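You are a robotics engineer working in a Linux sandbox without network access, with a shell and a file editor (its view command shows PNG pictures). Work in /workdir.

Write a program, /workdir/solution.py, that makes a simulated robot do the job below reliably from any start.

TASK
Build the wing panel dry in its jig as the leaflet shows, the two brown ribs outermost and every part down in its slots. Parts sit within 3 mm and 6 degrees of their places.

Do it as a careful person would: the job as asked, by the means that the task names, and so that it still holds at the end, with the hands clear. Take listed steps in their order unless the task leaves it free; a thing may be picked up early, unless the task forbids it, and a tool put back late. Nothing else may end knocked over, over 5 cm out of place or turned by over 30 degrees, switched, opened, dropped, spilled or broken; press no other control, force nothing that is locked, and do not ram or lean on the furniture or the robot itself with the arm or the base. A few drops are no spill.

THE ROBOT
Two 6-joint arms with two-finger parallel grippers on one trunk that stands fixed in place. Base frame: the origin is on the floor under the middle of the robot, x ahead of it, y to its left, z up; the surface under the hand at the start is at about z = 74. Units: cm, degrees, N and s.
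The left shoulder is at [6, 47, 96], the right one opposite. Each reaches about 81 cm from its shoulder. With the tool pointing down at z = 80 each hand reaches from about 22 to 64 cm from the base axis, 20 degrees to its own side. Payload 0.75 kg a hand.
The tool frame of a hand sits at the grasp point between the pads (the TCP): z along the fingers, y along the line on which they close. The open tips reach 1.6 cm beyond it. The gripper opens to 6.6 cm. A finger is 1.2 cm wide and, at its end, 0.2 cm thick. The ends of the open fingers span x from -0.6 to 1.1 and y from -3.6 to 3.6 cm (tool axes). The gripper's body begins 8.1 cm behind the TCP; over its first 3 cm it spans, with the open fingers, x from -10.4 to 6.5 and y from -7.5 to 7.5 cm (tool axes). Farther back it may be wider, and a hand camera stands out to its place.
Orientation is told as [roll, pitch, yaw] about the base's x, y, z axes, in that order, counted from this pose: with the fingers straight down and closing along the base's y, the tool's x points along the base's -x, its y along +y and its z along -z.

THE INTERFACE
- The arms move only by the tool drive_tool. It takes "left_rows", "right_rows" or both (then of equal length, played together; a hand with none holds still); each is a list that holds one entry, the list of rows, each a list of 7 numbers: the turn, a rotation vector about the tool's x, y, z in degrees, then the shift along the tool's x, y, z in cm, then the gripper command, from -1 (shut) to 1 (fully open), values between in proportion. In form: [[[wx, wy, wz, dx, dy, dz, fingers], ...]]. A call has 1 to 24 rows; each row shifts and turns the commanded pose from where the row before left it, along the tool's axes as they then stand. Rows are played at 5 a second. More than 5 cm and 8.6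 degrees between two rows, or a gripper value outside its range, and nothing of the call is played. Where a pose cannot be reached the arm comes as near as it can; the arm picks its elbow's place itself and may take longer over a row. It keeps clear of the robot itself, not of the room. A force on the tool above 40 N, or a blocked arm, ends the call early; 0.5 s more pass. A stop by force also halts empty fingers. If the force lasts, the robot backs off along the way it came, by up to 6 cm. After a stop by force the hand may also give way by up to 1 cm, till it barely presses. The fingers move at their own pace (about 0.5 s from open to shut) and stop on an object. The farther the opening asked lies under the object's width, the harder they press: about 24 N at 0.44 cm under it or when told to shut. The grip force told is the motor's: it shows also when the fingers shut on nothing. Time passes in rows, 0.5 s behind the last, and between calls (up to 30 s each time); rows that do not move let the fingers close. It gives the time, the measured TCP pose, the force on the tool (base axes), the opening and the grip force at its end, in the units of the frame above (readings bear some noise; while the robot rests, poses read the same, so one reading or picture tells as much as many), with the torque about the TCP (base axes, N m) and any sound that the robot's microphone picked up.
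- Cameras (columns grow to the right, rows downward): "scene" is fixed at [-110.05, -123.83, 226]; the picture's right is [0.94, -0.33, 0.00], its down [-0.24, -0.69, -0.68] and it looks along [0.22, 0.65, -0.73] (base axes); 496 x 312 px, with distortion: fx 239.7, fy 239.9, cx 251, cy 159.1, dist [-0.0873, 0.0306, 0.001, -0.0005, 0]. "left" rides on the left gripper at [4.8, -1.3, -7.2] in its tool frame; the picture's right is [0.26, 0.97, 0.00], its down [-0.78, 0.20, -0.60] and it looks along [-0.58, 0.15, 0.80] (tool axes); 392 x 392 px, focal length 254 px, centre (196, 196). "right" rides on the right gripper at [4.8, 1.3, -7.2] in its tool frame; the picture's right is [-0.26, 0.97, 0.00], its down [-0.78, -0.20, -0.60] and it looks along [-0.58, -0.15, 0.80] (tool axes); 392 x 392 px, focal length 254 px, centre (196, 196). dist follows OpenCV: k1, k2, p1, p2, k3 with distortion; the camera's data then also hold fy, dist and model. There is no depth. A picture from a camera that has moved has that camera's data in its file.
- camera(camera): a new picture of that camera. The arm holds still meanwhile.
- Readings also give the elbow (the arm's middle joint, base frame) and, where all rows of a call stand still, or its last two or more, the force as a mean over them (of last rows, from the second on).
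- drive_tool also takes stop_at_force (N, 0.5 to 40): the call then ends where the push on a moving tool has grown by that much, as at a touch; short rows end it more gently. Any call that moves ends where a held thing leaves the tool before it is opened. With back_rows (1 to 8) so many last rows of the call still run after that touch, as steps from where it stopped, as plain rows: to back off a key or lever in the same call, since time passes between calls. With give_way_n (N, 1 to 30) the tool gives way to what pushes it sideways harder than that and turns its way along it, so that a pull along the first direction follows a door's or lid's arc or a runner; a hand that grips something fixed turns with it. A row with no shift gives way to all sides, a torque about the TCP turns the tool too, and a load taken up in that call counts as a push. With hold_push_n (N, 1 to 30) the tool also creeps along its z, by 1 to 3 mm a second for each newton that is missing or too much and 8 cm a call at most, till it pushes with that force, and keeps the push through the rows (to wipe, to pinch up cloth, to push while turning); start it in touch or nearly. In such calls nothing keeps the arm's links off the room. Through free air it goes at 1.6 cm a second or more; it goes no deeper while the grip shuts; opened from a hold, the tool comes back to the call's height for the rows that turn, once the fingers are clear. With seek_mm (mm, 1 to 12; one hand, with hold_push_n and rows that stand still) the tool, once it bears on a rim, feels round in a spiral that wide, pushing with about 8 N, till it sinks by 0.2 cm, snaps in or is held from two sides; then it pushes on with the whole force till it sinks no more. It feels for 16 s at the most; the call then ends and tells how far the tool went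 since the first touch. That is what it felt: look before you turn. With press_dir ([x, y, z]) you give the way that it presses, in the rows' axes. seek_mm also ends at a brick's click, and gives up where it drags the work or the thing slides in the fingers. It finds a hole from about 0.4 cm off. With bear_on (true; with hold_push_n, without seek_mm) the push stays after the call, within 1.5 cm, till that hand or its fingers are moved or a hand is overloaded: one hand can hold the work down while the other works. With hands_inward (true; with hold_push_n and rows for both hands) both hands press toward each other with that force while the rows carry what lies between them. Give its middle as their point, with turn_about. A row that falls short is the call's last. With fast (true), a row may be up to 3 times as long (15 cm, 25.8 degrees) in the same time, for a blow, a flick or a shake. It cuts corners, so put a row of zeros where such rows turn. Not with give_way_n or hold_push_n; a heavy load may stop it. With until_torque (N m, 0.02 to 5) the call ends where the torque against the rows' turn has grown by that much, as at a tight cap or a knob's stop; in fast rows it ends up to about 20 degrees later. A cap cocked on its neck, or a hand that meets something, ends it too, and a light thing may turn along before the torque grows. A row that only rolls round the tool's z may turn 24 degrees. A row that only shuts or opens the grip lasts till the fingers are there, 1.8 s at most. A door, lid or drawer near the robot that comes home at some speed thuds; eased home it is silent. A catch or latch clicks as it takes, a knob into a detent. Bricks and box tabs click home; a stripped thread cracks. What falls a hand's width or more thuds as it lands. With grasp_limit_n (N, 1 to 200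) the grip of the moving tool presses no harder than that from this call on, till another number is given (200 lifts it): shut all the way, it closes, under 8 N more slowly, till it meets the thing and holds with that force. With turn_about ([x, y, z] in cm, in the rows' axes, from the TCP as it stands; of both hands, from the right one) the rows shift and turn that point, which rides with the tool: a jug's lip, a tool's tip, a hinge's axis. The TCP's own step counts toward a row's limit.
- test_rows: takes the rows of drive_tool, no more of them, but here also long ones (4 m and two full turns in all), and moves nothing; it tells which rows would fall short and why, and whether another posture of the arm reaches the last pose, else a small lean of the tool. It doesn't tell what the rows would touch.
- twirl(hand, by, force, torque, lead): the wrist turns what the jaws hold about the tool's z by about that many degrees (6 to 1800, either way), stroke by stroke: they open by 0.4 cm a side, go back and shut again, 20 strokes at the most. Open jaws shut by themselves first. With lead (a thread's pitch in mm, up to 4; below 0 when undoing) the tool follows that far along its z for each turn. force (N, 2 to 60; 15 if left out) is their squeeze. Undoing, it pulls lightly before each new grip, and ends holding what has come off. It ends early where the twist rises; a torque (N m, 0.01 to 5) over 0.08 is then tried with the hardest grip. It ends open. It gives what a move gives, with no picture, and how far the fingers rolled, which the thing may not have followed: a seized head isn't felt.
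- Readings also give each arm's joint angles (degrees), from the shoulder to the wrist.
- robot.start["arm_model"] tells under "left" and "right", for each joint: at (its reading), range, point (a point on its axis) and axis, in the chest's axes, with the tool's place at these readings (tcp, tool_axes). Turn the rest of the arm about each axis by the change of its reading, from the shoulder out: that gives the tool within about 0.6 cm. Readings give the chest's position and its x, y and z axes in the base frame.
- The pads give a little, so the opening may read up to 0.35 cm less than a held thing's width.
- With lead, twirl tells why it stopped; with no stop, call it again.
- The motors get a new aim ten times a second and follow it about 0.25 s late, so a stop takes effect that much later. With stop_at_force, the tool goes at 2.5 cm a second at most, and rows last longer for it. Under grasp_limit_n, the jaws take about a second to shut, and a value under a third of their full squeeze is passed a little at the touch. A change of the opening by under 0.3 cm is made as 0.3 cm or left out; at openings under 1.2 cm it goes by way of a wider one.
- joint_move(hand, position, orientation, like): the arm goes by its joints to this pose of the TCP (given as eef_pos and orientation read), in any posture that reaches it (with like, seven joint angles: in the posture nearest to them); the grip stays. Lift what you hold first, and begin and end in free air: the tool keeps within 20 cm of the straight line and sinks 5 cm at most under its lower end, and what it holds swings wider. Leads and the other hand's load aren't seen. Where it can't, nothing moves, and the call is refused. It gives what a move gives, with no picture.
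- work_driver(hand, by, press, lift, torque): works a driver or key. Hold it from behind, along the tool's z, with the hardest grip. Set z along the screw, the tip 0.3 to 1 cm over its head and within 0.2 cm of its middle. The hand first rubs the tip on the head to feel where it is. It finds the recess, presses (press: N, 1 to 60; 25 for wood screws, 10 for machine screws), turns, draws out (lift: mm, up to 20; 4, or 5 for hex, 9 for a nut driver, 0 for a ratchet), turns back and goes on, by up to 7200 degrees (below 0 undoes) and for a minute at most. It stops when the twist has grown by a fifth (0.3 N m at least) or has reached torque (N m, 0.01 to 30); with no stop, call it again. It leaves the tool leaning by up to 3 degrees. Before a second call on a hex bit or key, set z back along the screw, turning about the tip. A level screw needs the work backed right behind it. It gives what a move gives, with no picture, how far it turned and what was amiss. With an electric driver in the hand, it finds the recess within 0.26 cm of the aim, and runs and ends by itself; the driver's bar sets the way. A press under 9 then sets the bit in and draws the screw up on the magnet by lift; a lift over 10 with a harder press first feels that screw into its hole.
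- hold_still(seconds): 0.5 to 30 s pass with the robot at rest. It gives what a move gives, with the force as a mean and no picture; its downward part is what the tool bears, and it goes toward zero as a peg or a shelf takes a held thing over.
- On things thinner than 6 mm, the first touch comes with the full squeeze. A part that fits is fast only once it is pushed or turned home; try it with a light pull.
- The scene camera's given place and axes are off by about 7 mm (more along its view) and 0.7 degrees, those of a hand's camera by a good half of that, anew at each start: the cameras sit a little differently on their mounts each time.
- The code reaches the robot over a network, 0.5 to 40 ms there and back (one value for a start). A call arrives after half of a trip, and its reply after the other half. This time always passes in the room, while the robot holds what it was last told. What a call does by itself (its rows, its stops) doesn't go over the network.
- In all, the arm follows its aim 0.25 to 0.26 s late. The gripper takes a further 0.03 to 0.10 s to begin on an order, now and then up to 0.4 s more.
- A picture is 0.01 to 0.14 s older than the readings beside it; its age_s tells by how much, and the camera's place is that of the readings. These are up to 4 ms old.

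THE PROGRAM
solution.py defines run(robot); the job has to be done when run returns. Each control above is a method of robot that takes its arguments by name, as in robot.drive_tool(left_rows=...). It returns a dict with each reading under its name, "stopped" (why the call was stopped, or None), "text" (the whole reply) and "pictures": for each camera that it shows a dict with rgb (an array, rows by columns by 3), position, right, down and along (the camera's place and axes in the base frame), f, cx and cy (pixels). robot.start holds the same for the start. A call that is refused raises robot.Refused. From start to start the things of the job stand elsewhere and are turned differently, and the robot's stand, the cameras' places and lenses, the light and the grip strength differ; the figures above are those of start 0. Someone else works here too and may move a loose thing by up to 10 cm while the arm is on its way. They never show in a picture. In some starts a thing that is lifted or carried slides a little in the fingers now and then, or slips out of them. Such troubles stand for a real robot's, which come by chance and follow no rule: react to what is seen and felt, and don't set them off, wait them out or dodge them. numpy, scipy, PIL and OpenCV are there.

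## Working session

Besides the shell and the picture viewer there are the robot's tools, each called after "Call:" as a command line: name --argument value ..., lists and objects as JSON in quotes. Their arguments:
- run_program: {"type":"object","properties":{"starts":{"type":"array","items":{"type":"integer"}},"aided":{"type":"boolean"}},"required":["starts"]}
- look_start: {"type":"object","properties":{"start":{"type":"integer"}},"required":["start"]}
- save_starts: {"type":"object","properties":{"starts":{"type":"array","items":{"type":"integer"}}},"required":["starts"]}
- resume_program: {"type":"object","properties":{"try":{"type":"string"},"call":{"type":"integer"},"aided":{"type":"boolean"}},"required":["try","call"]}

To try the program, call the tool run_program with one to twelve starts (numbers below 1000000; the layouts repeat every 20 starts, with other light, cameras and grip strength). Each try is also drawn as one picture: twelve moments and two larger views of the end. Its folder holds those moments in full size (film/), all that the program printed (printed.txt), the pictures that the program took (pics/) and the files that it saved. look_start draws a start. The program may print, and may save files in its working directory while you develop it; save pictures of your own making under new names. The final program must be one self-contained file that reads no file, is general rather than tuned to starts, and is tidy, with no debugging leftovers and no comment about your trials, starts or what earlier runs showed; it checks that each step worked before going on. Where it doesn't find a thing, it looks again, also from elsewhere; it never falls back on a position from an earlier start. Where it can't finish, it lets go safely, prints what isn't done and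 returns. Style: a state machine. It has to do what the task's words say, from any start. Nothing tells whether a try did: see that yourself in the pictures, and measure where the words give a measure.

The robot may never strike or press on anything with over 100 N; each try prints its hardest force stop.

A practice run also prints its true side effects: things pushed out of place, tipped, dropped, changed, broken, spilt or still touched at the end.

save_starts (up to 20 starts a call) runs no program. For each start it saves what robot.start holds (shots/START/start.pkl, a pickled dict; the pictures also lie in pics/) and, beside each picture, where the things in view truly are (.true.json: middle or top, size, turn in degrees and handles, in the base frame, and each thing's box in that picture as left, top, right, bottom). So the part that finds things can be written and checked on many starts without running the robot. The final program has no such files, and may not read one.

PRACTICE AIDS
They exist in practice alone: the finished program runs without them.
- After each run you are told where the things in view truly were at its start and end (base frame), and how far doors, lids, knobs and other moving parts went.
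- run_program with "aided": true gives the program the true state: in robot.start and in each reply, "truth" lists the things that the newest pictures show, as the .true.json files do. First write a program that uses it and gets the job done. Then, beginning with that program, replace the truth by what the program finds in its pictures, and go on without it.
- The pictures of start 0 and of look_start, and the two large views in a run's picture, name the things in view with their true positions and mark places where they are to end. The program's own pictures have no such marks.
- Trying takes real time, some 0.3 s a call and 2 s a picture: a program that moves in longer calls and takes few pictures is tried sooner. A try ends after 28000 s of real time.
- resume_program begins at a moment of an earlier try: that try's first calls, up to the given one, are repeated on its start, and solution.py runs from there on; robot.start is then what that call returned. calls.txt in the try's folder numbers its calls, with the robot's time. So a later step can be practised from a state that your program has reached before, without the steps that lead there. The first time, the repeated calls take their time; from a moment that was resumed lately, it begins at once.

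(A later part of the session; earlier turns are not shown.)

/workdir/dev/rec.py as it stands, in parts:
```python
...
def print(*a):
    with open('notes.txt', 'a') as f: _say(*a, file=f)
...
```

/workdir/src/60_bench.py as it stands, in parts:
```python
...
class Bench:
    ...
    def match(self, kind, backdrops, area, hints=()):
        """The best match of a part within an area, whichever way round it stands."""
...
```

View /workdir/tmp/a.png

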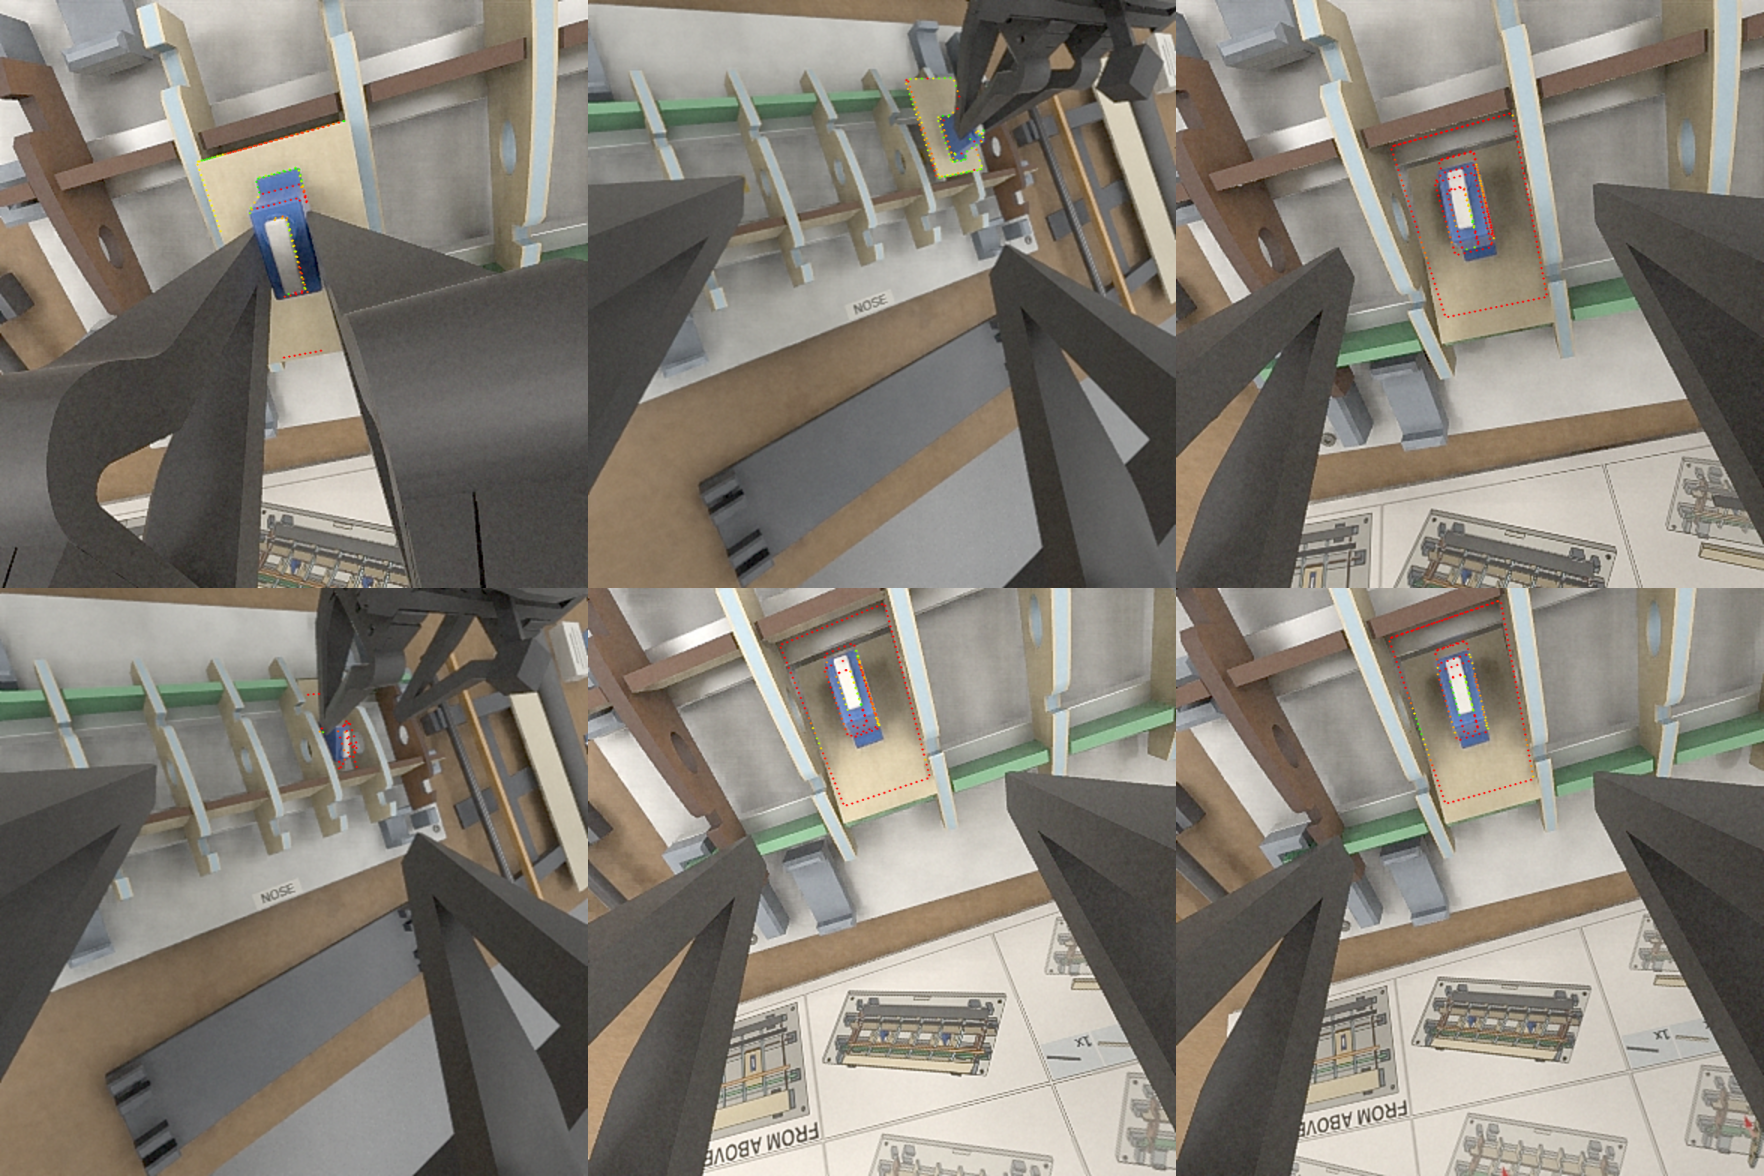

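```bash
cd /workdir && python3 - <<'EOF'
import re,collections,numpy as np
np.set_printoptions(precision=2,suppress=True,linewidth=170)
F=collections.defaultdict(list); N=collections.defaultdict(list); E=collections.defaultdict(list)
for k in range(8):
    kind=None; ms=[]; st=None
    for l in open(f'runs/015_start{k}/notes.txt'):
        m=re.match(r'\[\d+\] (\w+)( (.*?) (left|right))?',l)
        if m:
            st=m[1]
            if m[1]=='approach': kind=m[3]
            if m[1]=='insert': ms=[]
        if ' miss ' in l and st=='insert': v=re.findall(r'-?\d+\.\d*',l); ms.append([float(x) for x in v[:4]])
        if 'SEAT' in l and 'OK' in l and ms:
            F[kind].append(ms[-1][3]); z=np.array(ms)[:,0]; N[kind].append(int((np.abs(z-z[-1])<0.03).sum()-1))
        if 'located' in l and st=='inspect':
            v=[float(x) for x in re.findall(r'-?\d+\.\d*',l)]; E[kind].append(v)
for k in F: print(k,np.sort(F[k]),'wiggles',[n for n in N[k] if n])
for k in E: e=np.array(E[k]); print(k,'score',np.percentile(e[:,0],[0,10,50]),'median',np.median(e[:,1:7],0),'mad',1.48*np.median(abs(e[:,1:7]-np.median(e[:,1:7],0)),0))
EOF
grep -v ' miss ' runs/015_start2/notes.txt | sed -n '/approach trailing/,$p' | grep -v -E 'missing|TROUBLE|recover|survey' | cut -c1-110 | head -40; grep -A12 -m1 'approach trailing' runs/015_start2/notes.txt | grep ' miss '
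```

```text
main spar [0.32 0.32 0.35 0.38 0.39 0.4  0.42 0.61] wiggles [14]
rear spar [0.28 0.32 0.35 0.36 0.36 0.36 0.38 0.64] wiggles [1]
end rib [0.1  0.13 0.21 0.22 0.23 0.24 0.28 0.28 0.28 0.3  0.33 0.35 0.37 0.42 0.44 0.5 ] wiggles [2, 2, 9, 1]
foam rib [0.17 0.2  0.25 0.26 0.26 0.27 0.27 0.27 0.28 0.29 0.29 0.3  0.3  0.32 0.32 0.32 0.32 0.33 0.33 0.33 0.35 0.35 0.35 0.36 0.36 0.36 0.37 0.37 0.38 0.4  0.41 0.43 0.45
 0.51 0.54 0.55 0.57 0.6  0.62 0.64] wiggles [1, 4, 5, 1, 1, 2, 3, 1, 1, 5, 1]
servo mount [0.12 0.14 0.25 0.28 0.3  0.3  0.3  0.31 0.35 0.35 0.36 0.36 0.36 0.37 0.4  0.42] wiggles []
carbon tube [0.22 0.29 0.29 0.3  0.33 0.35 0.36 0.38] wiggles []
stringer [0.22 0.28 0.3  0.34 0.35 0.36 0.44 0.45] wiggles [14]
leading edge [0.23 0.25 0.29 0.34 0.35 0.37 0.39 0.44] wiggles []
trailing edge [0.24 0.3  0.32 0.38 0.39 0.45] wiggles []
main spar score [0.49 0.54 0.58] median [ 0.01  0.14  0.   -0.02 -0.13 -0.01] mad [0.01 0.18 0.07 0.22 0.3  0.12]
rear spar score [0.36 0.37 0.4 ] median [-0.02 -0.04 -0.03 -0.03  0.02 -0.01] mad [0.03 0.1  0.05 0.65 0.21 0.1 ]
end rib score [0.27 0.3  0.39] median [ 0.02 -0.01 -0.03  0.07  0.14 -0.03] mad [0.07 0.06 0.12 0.43 0.24 0.18]
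foam rib score [0.3  0.4  0.46] median [ 0.01  0.02 -0.02 -0.04  0.07 -0.01] mad [0.07 0.07 0.13 0.29 0.25 0.27]
servo mount score [0.25 0.32 0.39] median [ 0.08  0.01 -0.03  0.1  -0.13 -0.04] mad [0.13 0.07 0.15 0.92 0.44 0.31]
carbon tube score [0.46 0.52 0.57] median [-0.01  0.13 -0.01 -0.23  0.01  0.12] mad [0.04 0.16 0.06 0.41 0.04 0.22]
stringer score [0.46 0.48 0.54] median [-0.02  0.07 -0.01  0.16  0.08  0.03] mad [0.09 0.12 0.1  0.24 0.31 0.09]
leading edge score [0.31 0.45 0.53] median [-0.03  0.01 -0.01 -0.3  -0.12  0.03] mad [0.04 0.07 0.04 0.65 0.35 0.16]
trailing edge score [0.31 0.4  0.5 ] median [-0.03  0.03  0.01  0.04  0.    0.15] mad [0.06 0.12 0.03 0.19 0.27 0.12]
[887] approach trailing edge right cost 7.3 lean 0 at [-0.  -7.5  0. ]
   fit 0.85 150 [-0.01 -0.05 -0.05 -0.06  0.05  0.04]
[889] pick
   INTERRUPTED the fingers missed the trailing edge
[904] examine
[909] approach trailing edge right cost 8.3 lean 0 at [-0.  -7.5  0. ]
   fit 0.78 150 [-0.07 -0.06 -0.03 -0.08  0.01 -0.01]
[912] pick
   INTERRUPTED the fingers missed the trailing edge
[932] examine
[937] approach trailing edge right cost 8.1 lean 0 at [-0.  -7.5  0. ]
   fit 0.89 150 [-0.03 -0.05 -0.05 -0.06  0.05  0.02]
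[940] pick
   INTERRUPTED the fingers missed the trailing edge
[956] examine
[961] approach trailing edge right cost 7.7 lean 0 at [-0.  -7.5  0. ]
   fit 0.85 147 [-0.09 -0.02 -0.05 -0.03  0.04  0.01]
[964] pick
   INTERRUPTED the fingers missed the trailing edge
[984] examine
[990] approach trailing edge right cost 9.7 lean 24 at [0.   3.7  0.16]
   fit 0.83 224 [-0.05 -0.01 -0.02  0.02  0.03  0.12]
[993] pick
   width 3.65 grasp [-0.24  0.   -0.26  0.   -0.72  0.  ]
[1005] carry
[1006] aim
   fit 0.85 175 [-0.04 -0.   -0.01 -0.09 -1.27 -0.59]
   fit 0.86 175 [-0.05 -0.01 -0.01 -0.2  -1.24 -0.57]
   in hand [ 0.    0.02 -0.01  1.4   0.09 -0.04] width 3.65
[1007] insert
[1015] release
[1018] inspect
   located trailing edge 0.96 224 [-0.04 -0.13 -0.   -0.08 -0.04  0.15] max [0.14 0.07 0.02]
   rest [ 48.41 -42.13  75.31] 
[1021] approach trailing edge right cost 5.4 lean 12 at [-0.   -7.5   0.08]
   fit 0.92 177 [-0.04 -0.12 -0.03 -0.18  0.03  0.07]
[1023] pick
   width 3.62 grasp [-0.06 -0.    0.03 -0.    0.04  0.  ]
[1037] carry
[1038] aim
     892 z 75.93 miss [-0.04 -0.02 -0.42] [-0.07  0.47  0.07]
     893 z 73.87 miss [ 0.01 -0.01  0.17] [-0.06  0.57  0.1 ]
```

```bash
cd /workdir; ls; wc -l src/*.py dev/*.py; cat mk
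```

```text
__pycache__
dev
explib.py
explib2.py
kin.py
mk
pics
plan1.py
plan2.py
plan3.py
runs
shots
solution.py
src
start0
tmp
tools.py
   227 src/10_frames.py
   266 src/20_shapes.py
   364 src/30_vision.py
   157 src/40_arms.py
   133 src/50_room.py
   224 src/60_bench.py
   151 src/70_plan.py
   427 src/90_builder.py
    67 dev/ba.py
    25 dev/col.py
    51 dev/fit0.py
    26 dev/fric.py
    11 dev/kerr.py
    27 dev/kerr2.py
    27 dev/kerr3.py
   112 dev/lib.py
     6 dev/m.py
    79 dev/models0.py
     6 dev/ov.py
    30 dev/rec.py
    19 dev/t1.py
    17 dev/t2.py
    18 dev/t3.py
    31 dev/t_cal.py
    29 dev/t_col.py
    29 dev/t_col2.py
    10 dev/t_find.py
    19 dev/t_jig.py
    22 dev/t_plan.py
    19 dev/t_score.py
   126 dev/vis0.py
    46 dev/watch.py
  2801 total
#!/bin/sh
# ./mk dev|final
cd /workdir
if [ "$1" = final ]; then cat src/*.py > solution.py; else cat src/*.py dev/rec.py dev/watch.py $2 > solution.py; fi
python3 -m py_compile solution.py && wc -l solution.py
```

```bash
cd /workdir; cat src/10_frames.py src/20_shapes.py
```

```text
"""Builds the wing panel dry in its jig, with two arms and their hand cameras.

The fixed jig serves to calibrate both arms. Every thing is found by matching
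its shape against the pictures, and a state machine then carries the parts
into the jig in the leaflet's order. Units: cm, degrees and N.
"""
from collections import namedtuple

import cv2
import numpy as np
from scipy.spatial import cKDTree
from scipy.spatial.transform import Rotation

cv2.setNumThreads(1)
RANDOM = np.random.default_rng(1)
TABLE_Z = 74.0
HANDS = ("right", "left")
SIDE = {"left": 1, "right": -1}


# ---------------------------------------------------------------- frames
# A frame is a 4 x 4 matrix, or a stack of them. A twist is a shift in cm
# followed by a rotation vector in degrees.

def shift(x=0.0, y=0.0, z=0.0):
    origin = np.stack(np.broadcast_arrays(x, y, z), -1)
    frame = np.tile(np.eye(4), origin.shape[:-1] + (1, 1))
    frame[..., :3, 3] = origin
    return frame


def turn(axis, degrees):
    i, j = {"x": (1, 2), "y": (2, 0), "z": (0, 1)}[axis]
    angle = np.radians(degrees)
    frame = np.tile(np.eye(4), np.shape(angle) + (1, 1))
    frame[..., i, i] = frame[..., j, j] = np.cos(angle)
    frame[..., j, i] = np.sin(angle)
    frame[..., i, j] = -np.sin(angle)
    return frame


def inverse(frame):
    result = frame.copy()
    result[..., :3, :3] = np.swapaxes(frame[..., :3, :3], -1, -2)
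    result[..., :3, 3:] = -result[..., :3, :3] @ frame[..., :3, 3:]
    return result


def apply(frame, points):
    points = np.asarray(points, float)
    origin = frame[..., :3, 3] if points.ndim == 1 else frame[..., None, :3, 3]
    return points @ np.swapaxes(frame[..., :3, :3], -1, -2) + origin


def from_twist(twist):
    twist = np.asarray(twist, float)
    frame = shift(twist[..., 0], twist[..., 1], twist[..., 2])
    frame[..., :3, :3] = Rotation.from_rotvec(twist[..., 3:], degrees=True).as_matrix()
    return frame


def twist_between(start, end):
    """The twist, in the axes of start, that leads to end."""
    step = inverse(start) @ end
    rotation = Rotation.from_matrix(step[..., :3, :3]).as_rotvec(degrees=True)
    return np.concatenate([step[..., :3, 3], rotation], -1)


def adjoint(frame):
    """Carries a small twist from a frame's own axes into those of its parent."""
    matrix = np.zeros(frame.shape[:-2] + (6, 6))
    matrix[..., :3, :3] = matrix[..., 3:, 3:] = frame[..., :3, :3]
    matrix[..., :3, 3:] = np.radians(np.cross(frame[..., :3, 3:], frame[..., :3, :3], axis=-2))
    return matrix


def carried(covariance, matrix):
    return matrix @ covariance @ np.swapaxes(matrix, -1, -2)


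def spread(*deviations):
    return np.diag(np.square(deviations))


def norm(vectors):
    return np.linalg.norm(vectors, axis=-1)


def heading(frame):
    return np.degrees(np.arctan2(-frame[0, 1], frame[1, 1]))


# ---------------------------------------------------------------- kinematics

UPPER_ARM, FOREARM, WRIST_TO_TCP = np.hypot(6, 30), 30.0, 19.97
ELBOW_OFFSET = np.degrees(np.arctan2(6, 30))
JOINT_LOW = np.array([-100, -60, 24, -125, 10, -172])
JOINT_HIGH = np.array([120, 68.5, 150, 125, 108, 172])
DOWN = turn("y", 180)
CAMERA_MOUNT = {"left": from_twist([4.8, -1.3, -7.2, -31.18, -23.96, 72.45]),
                "right": from_twist([4.8, 1.3, -7.2, -25.71, -33.38, 100.83])}


def shoulder(hand):
    return shift(6, 47 * SIDE[hand], 96)


def forward(hand, joints):
    """The tool frame that the robot reads at these six joint angles."""
    q = np.moveaxis(np.asarray(joints, float), -1, 0)
    sign = -SIDE[hand]
    return (shoulder(hand) @ turn("z", sign * q[0])
            @ turn("y", q[1] + ELBOW_OFFSET) @ shift(z=UPPER_ARM)
            @ turn("y", q[2] - ELBOW_OFFSET) @ shift(z=FOREARM)
            @ turn("z", sign * q[3]) @ turn("y", q[4]) @ turn("z", sign * q[5])
            @ shift(z=WRIST_TO_TCP))


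def backward(hand, tool):
    """The joint angles for a tool frame; the arm is stretched where it is out of reach."""
    sign = -SIDE[hand]
    wrist = inverse(shoulder(hand)) @ tool @ shift(z=-WRIST_TO_TCP)
    x, y, z = np.moveaxis(wrist[..., :3, 3], -1, 0)
    cosine = (x * x + y * y + z * z - UPPER_ARM ** 2 - FOREARM ** 2) / (2 * UPPER_ARM * FOREARM)
    bend = np.arccos(np.clip(cosine, -1, 1))
    azimuth = np.arctan2(y, x)
    lift = (np.arctan2(np.hypot(x, y), z)
            - np.arctan2(FOREARM * np.sin(bend), UPPER_ARM + FOREARM * np.cos(bend)))
    m = turn("y", -np.degrees(lift + bend)) @ turn("z", -np.degrees(azimuth)) @ wrist
    angles = np.stack([sign * azimuth, lift, bend,
                       sign * np.arctan2(m[..., 1, 2], m[..., 0, 2]),
                       np.arccos(np.clip(m[..., 2, 2], -1, 1)),
                       sign * np.arctan2(m[..., 2, 1], -m[..., 2, 0])], -1)
    return np.degrees(angles) + [0, -ELBOW_OFFSET, ELBOW_OFFSET, 0, 0, 0]


def joint_room(joints):
    """Degrees left to the nearest joint limit; below zero where a pose is not to be used."""
    return np.minimum(joints - JOINT_LOW, JOINT_HIGH - joints).min(-1)


class Calibration:
    """Where the hands and their cameras truly are, learnt from pictures of the jig.

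    Each arm has 18 errors: of the camera's mount, of its joint readings and of
    its shoulder. The last three values are the place of the jig.
    """

    ARM_DEVIATION = [0.3] * 3 + [0.5] * 3 + [0.7] * 3 + [2.5] * 3 + [0.7, 0.4, 0.5] + [0.5] * 3
    SLICE = {"left": slice(0, 18), "right": slice(18, 36)}
    PICTURE_NOISE = spread(0.025, 0.025, 0.025, 0.06, 0.06, 0.06)

    def __init__(self):
        self.prior = spread(*self.ARM_DEVIATION * 2, 10, 10, 10)
        self.forget()

    def forget(self):
        self.covariance = self.prior
        self.expected = np.zeros(39)
        self.values = np.zeros(39)
        self.sightings = []

    def base(self, hand, values):
        mounted = shoulder(hand)
        return mounted @ from_twist(values[self.SLICE[hand]][12:]) @ inverse(mounted)

    def tool(self, hand, joints, values=None):
        values = self.values if values is None else values
        return self.base(hand, values) @ forward(hand, joints + values[self.SLICE[hand]][6:12])

    def joints(self, hand, tool):
        nominal = inverse(self.base(hand, self.values)) @ tool
        return backward(hand, nominal) - self.values[self.SLICE[hand]][6:12]

    def mount(self, hand, values=None):
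        values = self.values if values is None else values
        return CAMERA_MOUNT[hand] @ from_twist(values[self.SLICE[hand]][:6])

    def camera(self, hand, joints, values=None):
        return self.tool(hand, joints, values) @ self.mount(hand, values)

    def jig(self, values=None):
        x, y, yaw = (self.values if values is None else values)[36:]
        return shift(x, y, TABLE_Z) @ turn("z", yaw)

    def guess_jig(self, pose):
        self.values[36:] = self.expected[36:] = pose[0, 3], pose[1, 3], heading(pose)

    def jig_in_camera(self, hand, joints, values=None):
        return inverse(self.camera(hand, joints, values)) @ self.jig(values)

    def jacobian(self, hand, joints):
        """How the jig's frame in a picture moves with each of the values."""
        now = self.jig_in_camera(hand, joints)
        columns = np.zeros(now.shape[:-2] + (6, 39))
        for k in np.r_[self.SLICE[hand], 36:39]:
            moved = self.jig_in_camera(hand, joints, self.values + 0.01 * np.eye(39)[k])
            columns[..., k] = twist_between(now, moved) / 0.01
        return columns

    def picture_noise(self, hand, joints):
        return carried(self.PICTURE_NOISE, adjoint(inverse(self.jig_in_camera(hand, joints))))

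    def doubt(self, hand, joints):
        """The covariance of the jig's frame as this camera should see it."""
        return (carried(self.covariance, self.jacobian(hand, joints))
                + self.picture_noise(hand, joints))

    def learn(self, hand, joints, seen, covariance):
        """Takes in the jig's frame as seen in one picture, and solves for all values anew."""
        weight = np.linalg.inv(covariance + self.picture_noise(hand, joints))
        self.sightings.append((hand, joints, seen, weight, self.jacobian(hand, joints)))
        for patience in (np.inf, 60, 20):
            normal = np.linalg.inv(self.prior)
            pull = normal @ (self.expected - self.values)
            for hand, joints, seen, weight, jacobian in self.sightings:
                miss = twist_between(self.jig_in_camera(hand, joints), seen)
                trust = 1 / max(1.0, miss @ weight @ miss / patience)
                normal += trust * jacobian.T @ weight @ jacobian
                pull += trust * jacobian.T @ weight @ miss
            self.covariance = np.linalg.inv(normal)
            self.values = self.values + self.covariance @ pull

    def count(self, hand):
        return sum(sighting[0] == hand for sighting in self.sightings)


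# ---------------------------------------------------------------- shapes
# A thing's x runs from the wing's nose to its tail, y along the span and z up
# from its underside.

COLOURS = dict(
    table=(119, 98, 69), plate=(178, 187, 186), rail=(150, 158, 157), block=(118, 135, 148),
    mark=(50, 58, 125), label=(190, 168, 50), white=(220, 226, 223), ply=(178, 168, 130),
    burnt=(80, 62, 52), green=(60, 95, 52), lime=(118, 182, 137), foam=(165, 195, 203),
    brown=(88, 62, 40), dark_brown=(64, 52, 46), rack=(57, 62, 64), blue=(56, 80, 132),
    tray=(192, 188, 150), carbon=(52, 54, 55), spruce=(200, 158, 100), grey=(80, 84, 84),
    balsa=(215, 213, 187), finger=(28, 28, 28))
STATIONS = np.arange(-15, 16, 5)
MAIN_X, REAR_X = -4.0, 3.5
PLATE_Z, RAIL_Z = 1.15, 2.15


class Shape:
    """A body of flat faces, each of one colour."""

    def __init__(self):
        self.vertices, self.faces, self.paints = [], [], []

    def add_face(self, corners, paint):
        self.faces.append(np.array(corners))
        self.paints.append(paint)

    def loft(self, rings, paint, end_paint=None, skinned=False):
        """Joins polygons of equal corner count. If skinned, the outer bands have the end paint."""
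        rings = np.array(rings, float)
        area = np.cross(rings[0], np.roll(rings[0], -1, 0)).sum(0)
        if area @ (rings[-1] - rings[0]).mean(0) < 0:
            rings = rings[:, ::-1]
        index = len(self.vertices) + np.arange(rings.size // 3).reshape(rings.shape[:2])
        following = np.roll(index, -1, 1)
        self.vertices += list(rings.reshape(-1, 3))
        for k in range(len(rings) - 1):
            for corners in zip(index[k], following[k], following[k + 1], index[k + 1]):
                self.add_face(corners, end_paint if skinned and k in (0, len(rings) - 2) else paint)
        self.add_face(index[0, ::-1], end_paint or paint)
        self.add_face(index[-1], end_paint or paint)
        return self

    def box(self, xs, ys, zs, paint, chamfer=0.0):
        (x0, x1), (y0, y1) = sorted(xs), sorted(ys)
        levels = [(zs[0], 0), (zs[1] - chamfer, 0)] + [(zs[1], chamfer)] * (chamfer > 0)
        return self.loft([[(x0 + c, y0 + c, z), (x1 - c, y0 + c, z), (x1 - c, y1 - c, z),
                           (x0 + c, y1 - c, z)] for z, c in levels], paint)

    def bar(self, profile, length, paint, end_paint=None):
        rings = [[(x, y, z) for x, z in profile] for y in (-length / 2, length / 2)]
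        return self.loft(rings, paint, end_paint)

    def decal(self, corners, paint):
        index = len(self.vertices) + np.arange(len(corners))
        self.vertices += list(np.array(corners, float))
        self.add_face(index, paint)
        return self

    def patch(self, x, y, z, width, length, paint):
        return self.decal([(x + a * width / 2, y + b * length / 2, z + 0.01)
                           for a, b in ((-1, -1), (1, -1), (1, 1), (-1, 1))], paint)

    def include(self, other, pose):
        first = len(self.vertices)
        self.vertices += list(apply(pose, other.vertices))
        for face, paint in zip(other.faces, other.paints):
            self.add_face(face + first, paint)
        return self

    def finish(self):
        self.vertices = np.array(self.vertices)
        areas = np.array([np.cross(self.vertices[f], self.vertices[np.roll(f, -1)]).sum(0) / 2
                          for f in self.faces])
        self.areas = norm(areas)
        self.normals = areas / self.areas[:, None]
        self.anchors = np.array([face[0] for face in self.faces])
        self.colours = np.array([COLOURS[paint] for paint in self.paints], np.float32)
        self.low, self.high = self.vertices.min(0), self.vertices.max(0)
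        self.centre = (self.low + self.high) / 2
        owners = {}
        for k, face in enumerate(self.faces):
            for pair in zip(face, np.roll(face, -1)):
                owners.setdefault(tuple(sorted(pair)), []).append(k)
        self.edges = np.array(list(owners))
        self.edge_faces = np.array([(faces[0], faces[-1]) for faces in owners.values()])
        self.gentle = ((self.normals[self.edge_faces].prod(1).sum(1) > 0.78)
                       & (np.ptp(self.edge_faces, axis=1) > 0)
                       & (np.ptp(self.colours[self.edge_faces], axis=1) == 0).all(1))
        return self

    def outline(self, step):
        """Points along all edges, about one in each cube of that size."""
        points = np.concatenate([np.linspace(a, b, int(2 * norm(b - a) / step) + 2)
                                 for a, b in self.vertices[self.edges]])
        points = points[np.argsort(-norm(points - self.centre))]
        return points[np.unique(np.floor((points - self.centre) / step), axis=0,
                                return_index=True)[1]]

    def scatter(self, face, count):
        """Random points on one face."""
        corners = self.vertices[self.faces[face]]
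        normal = self.normals[face]
        flat = np.delete(np.arange(3), np.abs(normal).argmax())
        contour = corners[:, flat].astype(np.float32)
        points = RANDOM.uniform(corners.min(0), corners.max(0), (4 * count, 3))
        axis = np.abs(normal).argmax()
        points[:, axis] -= (points - corners[0]) @ normal / normal[axis]
        inside = [cv2.pointPolygonTest(contour, tuple(p), False) >= 0 for p in points[:, flat]]
        return points[inside][:count]


def circle(x, z, radius, corners):
    angles = np.arange(corners) * 2 * np.pi / corners
    return np.c_[x + radius * np.cos(angles), z + radius * np.sin(angles)]


def notch(x, half_width, floor, before, after, chamfer):
    """The corners of a chamfered slot in an edge; the chamfer's sign leads into the material."""
    wide = half_width + abs(chamfer)
    return [(x - wide, before), (x - half_width, before + chamfer), (x - half_width, floor),
            (x + half_width, floor), (x + half_width, after + chamfer), (x + wide, after)]


def jig_shape():
    shape = Shape().box((-11.05, 11.05), (-19.5, 19.5), (0, PLATE_Z), "plate")
    shape.patch(-10.43, 0, PLATE_Z, 1.27, 4, "white")
    for x in (MAIN_X, REAR_X):
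        shape.box((x - 1.08, x + 1.08), (-18.42, 18.42), (PLATE_Z, RAIL_Z), "rail")
        for y in STATIONS:
            shape.patch(x, y, RAIL_Z, 2.16, 0.14, "mark")
        for end in (-1, 1):
            shape.loft([[(x + a, end * b, z) for a, b in (
                (c - 1.08, 16.2 + c), (-0.27 - c, 16.2 + c), (-0.27 - c, 17.53 + c),
                (0.27 + c, 17.53 + c), (0.27 + c, 16.2 + c), (1.08 - c, 16.2 + c),
                (1.08 - c, 18.42 - c), (c - 1.08, 18.42 - c))]
                for z, c in ((RAIL_Z, 0), (3.44, 0), (3.69, 0.25))], "block")
    for end in (-1, 1):
        shape.patch(-0.26, end * 7.5, PLATE_Z, 1.16, 3.55, "label")
        cradle, stop = (end * 11.4, end * 13.6), (end * 15.41, end * 16.61)
        for walls, stop_xs, top in (((-10.14, -9.54, -7.68, -7.07), (-9.35, -7.88), 3.36),
                                    ((5.08, 5.69, 9.56, 10.16), (5.89, 9.36), 2.86)):
            shape.box(walls[::3], cradle, (PLATE_Z, RAIL_Z), "block")
            shape.box(walls[:2], cradle, (RAIL_Z, top), "block", 0.2)
            shape.box(walls[2:], cradle, (RAIL_Z, top), "block", 0.2)
            shape.box(stop_xs, stop, (PLATE_Z, top), "block", 0.2)
    return shape


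def spar_shape(height, floor, edge_paint, face_paint):
    profile = [(17.5, height), (17.5, 0), (-17.5, 0), (-17.5, height)]
    for y in STATIONS:
        profile += notch(y, 0.33, floor, height, height, -0.18)
    rings = [[(x, y, z) for y, z in profile] for x in (-0.25, 0.25)]
    return Shape().loft(rings, edge_paint, face_paint)


def rib_shape(edge_paint, face_paint, layers):
    bottom = ([(-6.65, 0)] + notch(-3.0, 0.28, 1.47, 0, 0, 0.15)
              + notch(4.5, 0.28, 0.96, 0, 0, 0.15) + [(6.65, 0)])
    top = ([(-6.65, 2.31)] + notch(-5.09, 0.52, 1.66, 2.69, 2.9, -0.15)
           + [(-2.7, 3.03), (-1.2, 2.94), (0.3, 2.78)]
           + notch(2.47, 0.33, 1.57, 2.43, 2.28, -0.15) + [(4.8, 1.84), (6.65, 1.31)])
    shape = Shape().loft([[(x, y, z) for x, z in bottom + top[::-1]] for y in layers],
                         edge_paint, face_paint, len(layers) > 2)
    for side in (-1, 1):
        hole = circle(0, 0, 1, 10)[::-side] * [0.9, 0.58] + [-0.3, 1.38]
        shape.decal(np.insert(hole, 1, 0.31 * side, 1), edge_paint)
    return shape


def servo_shape():
    return (Shape().box((-3.4, 3.4), (-2.1, 2.1), (0, 0.25), "tray")
            .box((-2.59, 0.59), (-0.6, 0.6), (0.25, 0.5), "blue")
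            .box((-2.17, 0.17), (-0.6, 0.6), (0.5, 2.41), "blue")
            .box((-1.92, -0.1), (-0.25, 0.25), (2.72, 2.9), "white"))


def rib_holder_shape():
    shape = Shape().box((-6.6, 6.6), (-11.76, 11.76), (0, 0.58), "rack")
    for y in 3.5 * np.arange(-3, 4):
        for end in (-1, 1):
            for side in (-1, 1):
                shape.box((end * 4.86, end * 6.24), (y + side * 0.32, y + side * 0.89),
                          (0.58, 1.44), "rack", 0.15)
    return shape


def spar_holder_shape():
    shape = Shape().box((-3.18, 3.18), (-13.48, 13.48), (0, 0.58), "rack")
    for x in (-2, 2):
        for end in (-1, 1):
            for side in (-1, 1):
                shape.box((x + side * 0.28, x + side * 0.88), (end * 11.49, end * 13.48),
                          (0.58, 1.69), "rack", 0.2)
    return shape


def strip_holder_shape():
    shape = Shape().box((-9.8, 9.8), (-1.5, 1.5), (0, 0.4), "rack")
    shape.box((-1.5, 1.5), (-9, 9), (0, 0.4), "rack")
    for ys in ((-11, -9), (9, 11)):
        shape.box((-9.8, 9.8), ys, (0, 1.4), "rack")
        for xs in ((7.25, 7.65), (8.75, 9.15)):
            shape.box(xs, ys, (1.4, 2.0), "rack")
    return shape


def leaflet_shape():
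    return Shape().bar([(0, 0), (0.3, 0), (13.9, 26.3), (13.6, 26.4)], 42, "white")


def finger_shape():
    """The finger on the tool's +y side, with the hand shut."""
    sections = ((1.6, -0.15, 0.87, 0, 0.08), (-3.9, -2.2, 2.15, 0.42, 2.1),
                (-5.2, -2.7, 3.1, 0.52, 2.6), (-7.5, -2.0, 2.3, 0.7, 2.6))
    return Shape().loft([[(x0, y0, z), (x1, y0, z), (x1, y1, z), (x0, y1, z)]
                         for z, x0, x1, y0, y1 in sections], "finger")


def hand_shape():
    """All of the hand behind the fingers: rail, camera, housing and wrist."""
    return (Shape().box((-1.9, 2.1), (-7.6, 7.6), (-10.2, -7.5), "finger")
            .box((4.3, 6.6), (-2.5, 2.5), (-9.3, -7.0), "finger")
            .bar([(-9.6, -9.1), (-11.2, -12.2), (-7.3, -14.3), (-3.5, -13), (-3.5, -11)],
                 5.4, "finger")
            .box((-3.6, 3.6), (-3.6, 3.6), (-23, -10.2), "finger"))


NOSE_PROFILE = [(0.9, 0), (0.9, 2.29), (0.1, 1.89), (-0.5, 1.43), (-0.82, 1.03), (-0.9, 0.71),
                (-0.8, 0.33), (-0.55, 0.08), (-0.1, 0)]
SHAPES = {kind: shape.finish() for kind, shape in {
    "table": Shape().patch(0, 0, -0.02, 200, 240, "table"),
    "jig": jig_shape(),
    "leaflet": leaflet_shape(),
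    "spar holder": spar_holder_shape(),
    "rib holder": rib_holder_shape(),
    "strip holder": strip_holder_shape(),
    "main spar": spar_shape(2.9, 1.38, "burnt", "ply"),
    "rear spar": spar_shape(1.8, 0.89, "lime", "green"),
    "end rib": rib_shape("dark_brown", "brown", (-0.3, 0.3)),
    "foam rib": rib_shape("foam", "ply", (-0.3, -0.21, 0.21, 0.3)),
    "servo mount": servo_shape(),
    "carbon tube": Shape().bar(circle(0, 0.5, 0.5, 12), 32.6, "carbon"),
    "stringer": Shape().box((-0.3, 0.3), (-16.3, 16.3), (0, 0.8), "spruce"),
    "leading edge": Shape().bar(NOSE_PROFILE, 30.6, "grey"),
    "trailing edge": Shape().bar([(-1.9, 0), (1.9, 0), (1.9, 0.26), (-1.9, 1.28)], 30.6, "balsa"),
    "finger": finger_shape(),
    "hand": hand_shape(),
}.items()}
TABLE = SHAPES["table"], shift(50, 0, TABLE_Z)
FINGER_POINTS = SHAPES["finger"].outline(0.35)
FINGER_POINTS = FINGER_POINTS[(FINGER_POINTS[:, 2] > -2.5) | (np.arange(len(FINGER_POINTS)) % 4 == 0)]
BODY_POINTS = SHAPES["hand"].outline(2.0)


def both_fingers(points, opening):
    points = points + np.multiply.outer(opening, [[0, 0.5, 0]])
    return np.concatenate([points, points * [1, -1, 1]], -2)


def hand_items(tool, opening):
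    mirrored = np.diag([1.0, -1, 1, 1])
    return [(SHAPES["hand"], tool), (SHAPES["finger"], tool @ shift(y=opening / 2)),
            (SHAPES["finger"], tool @ mirrored @ shift(y=opening / 2))]
```

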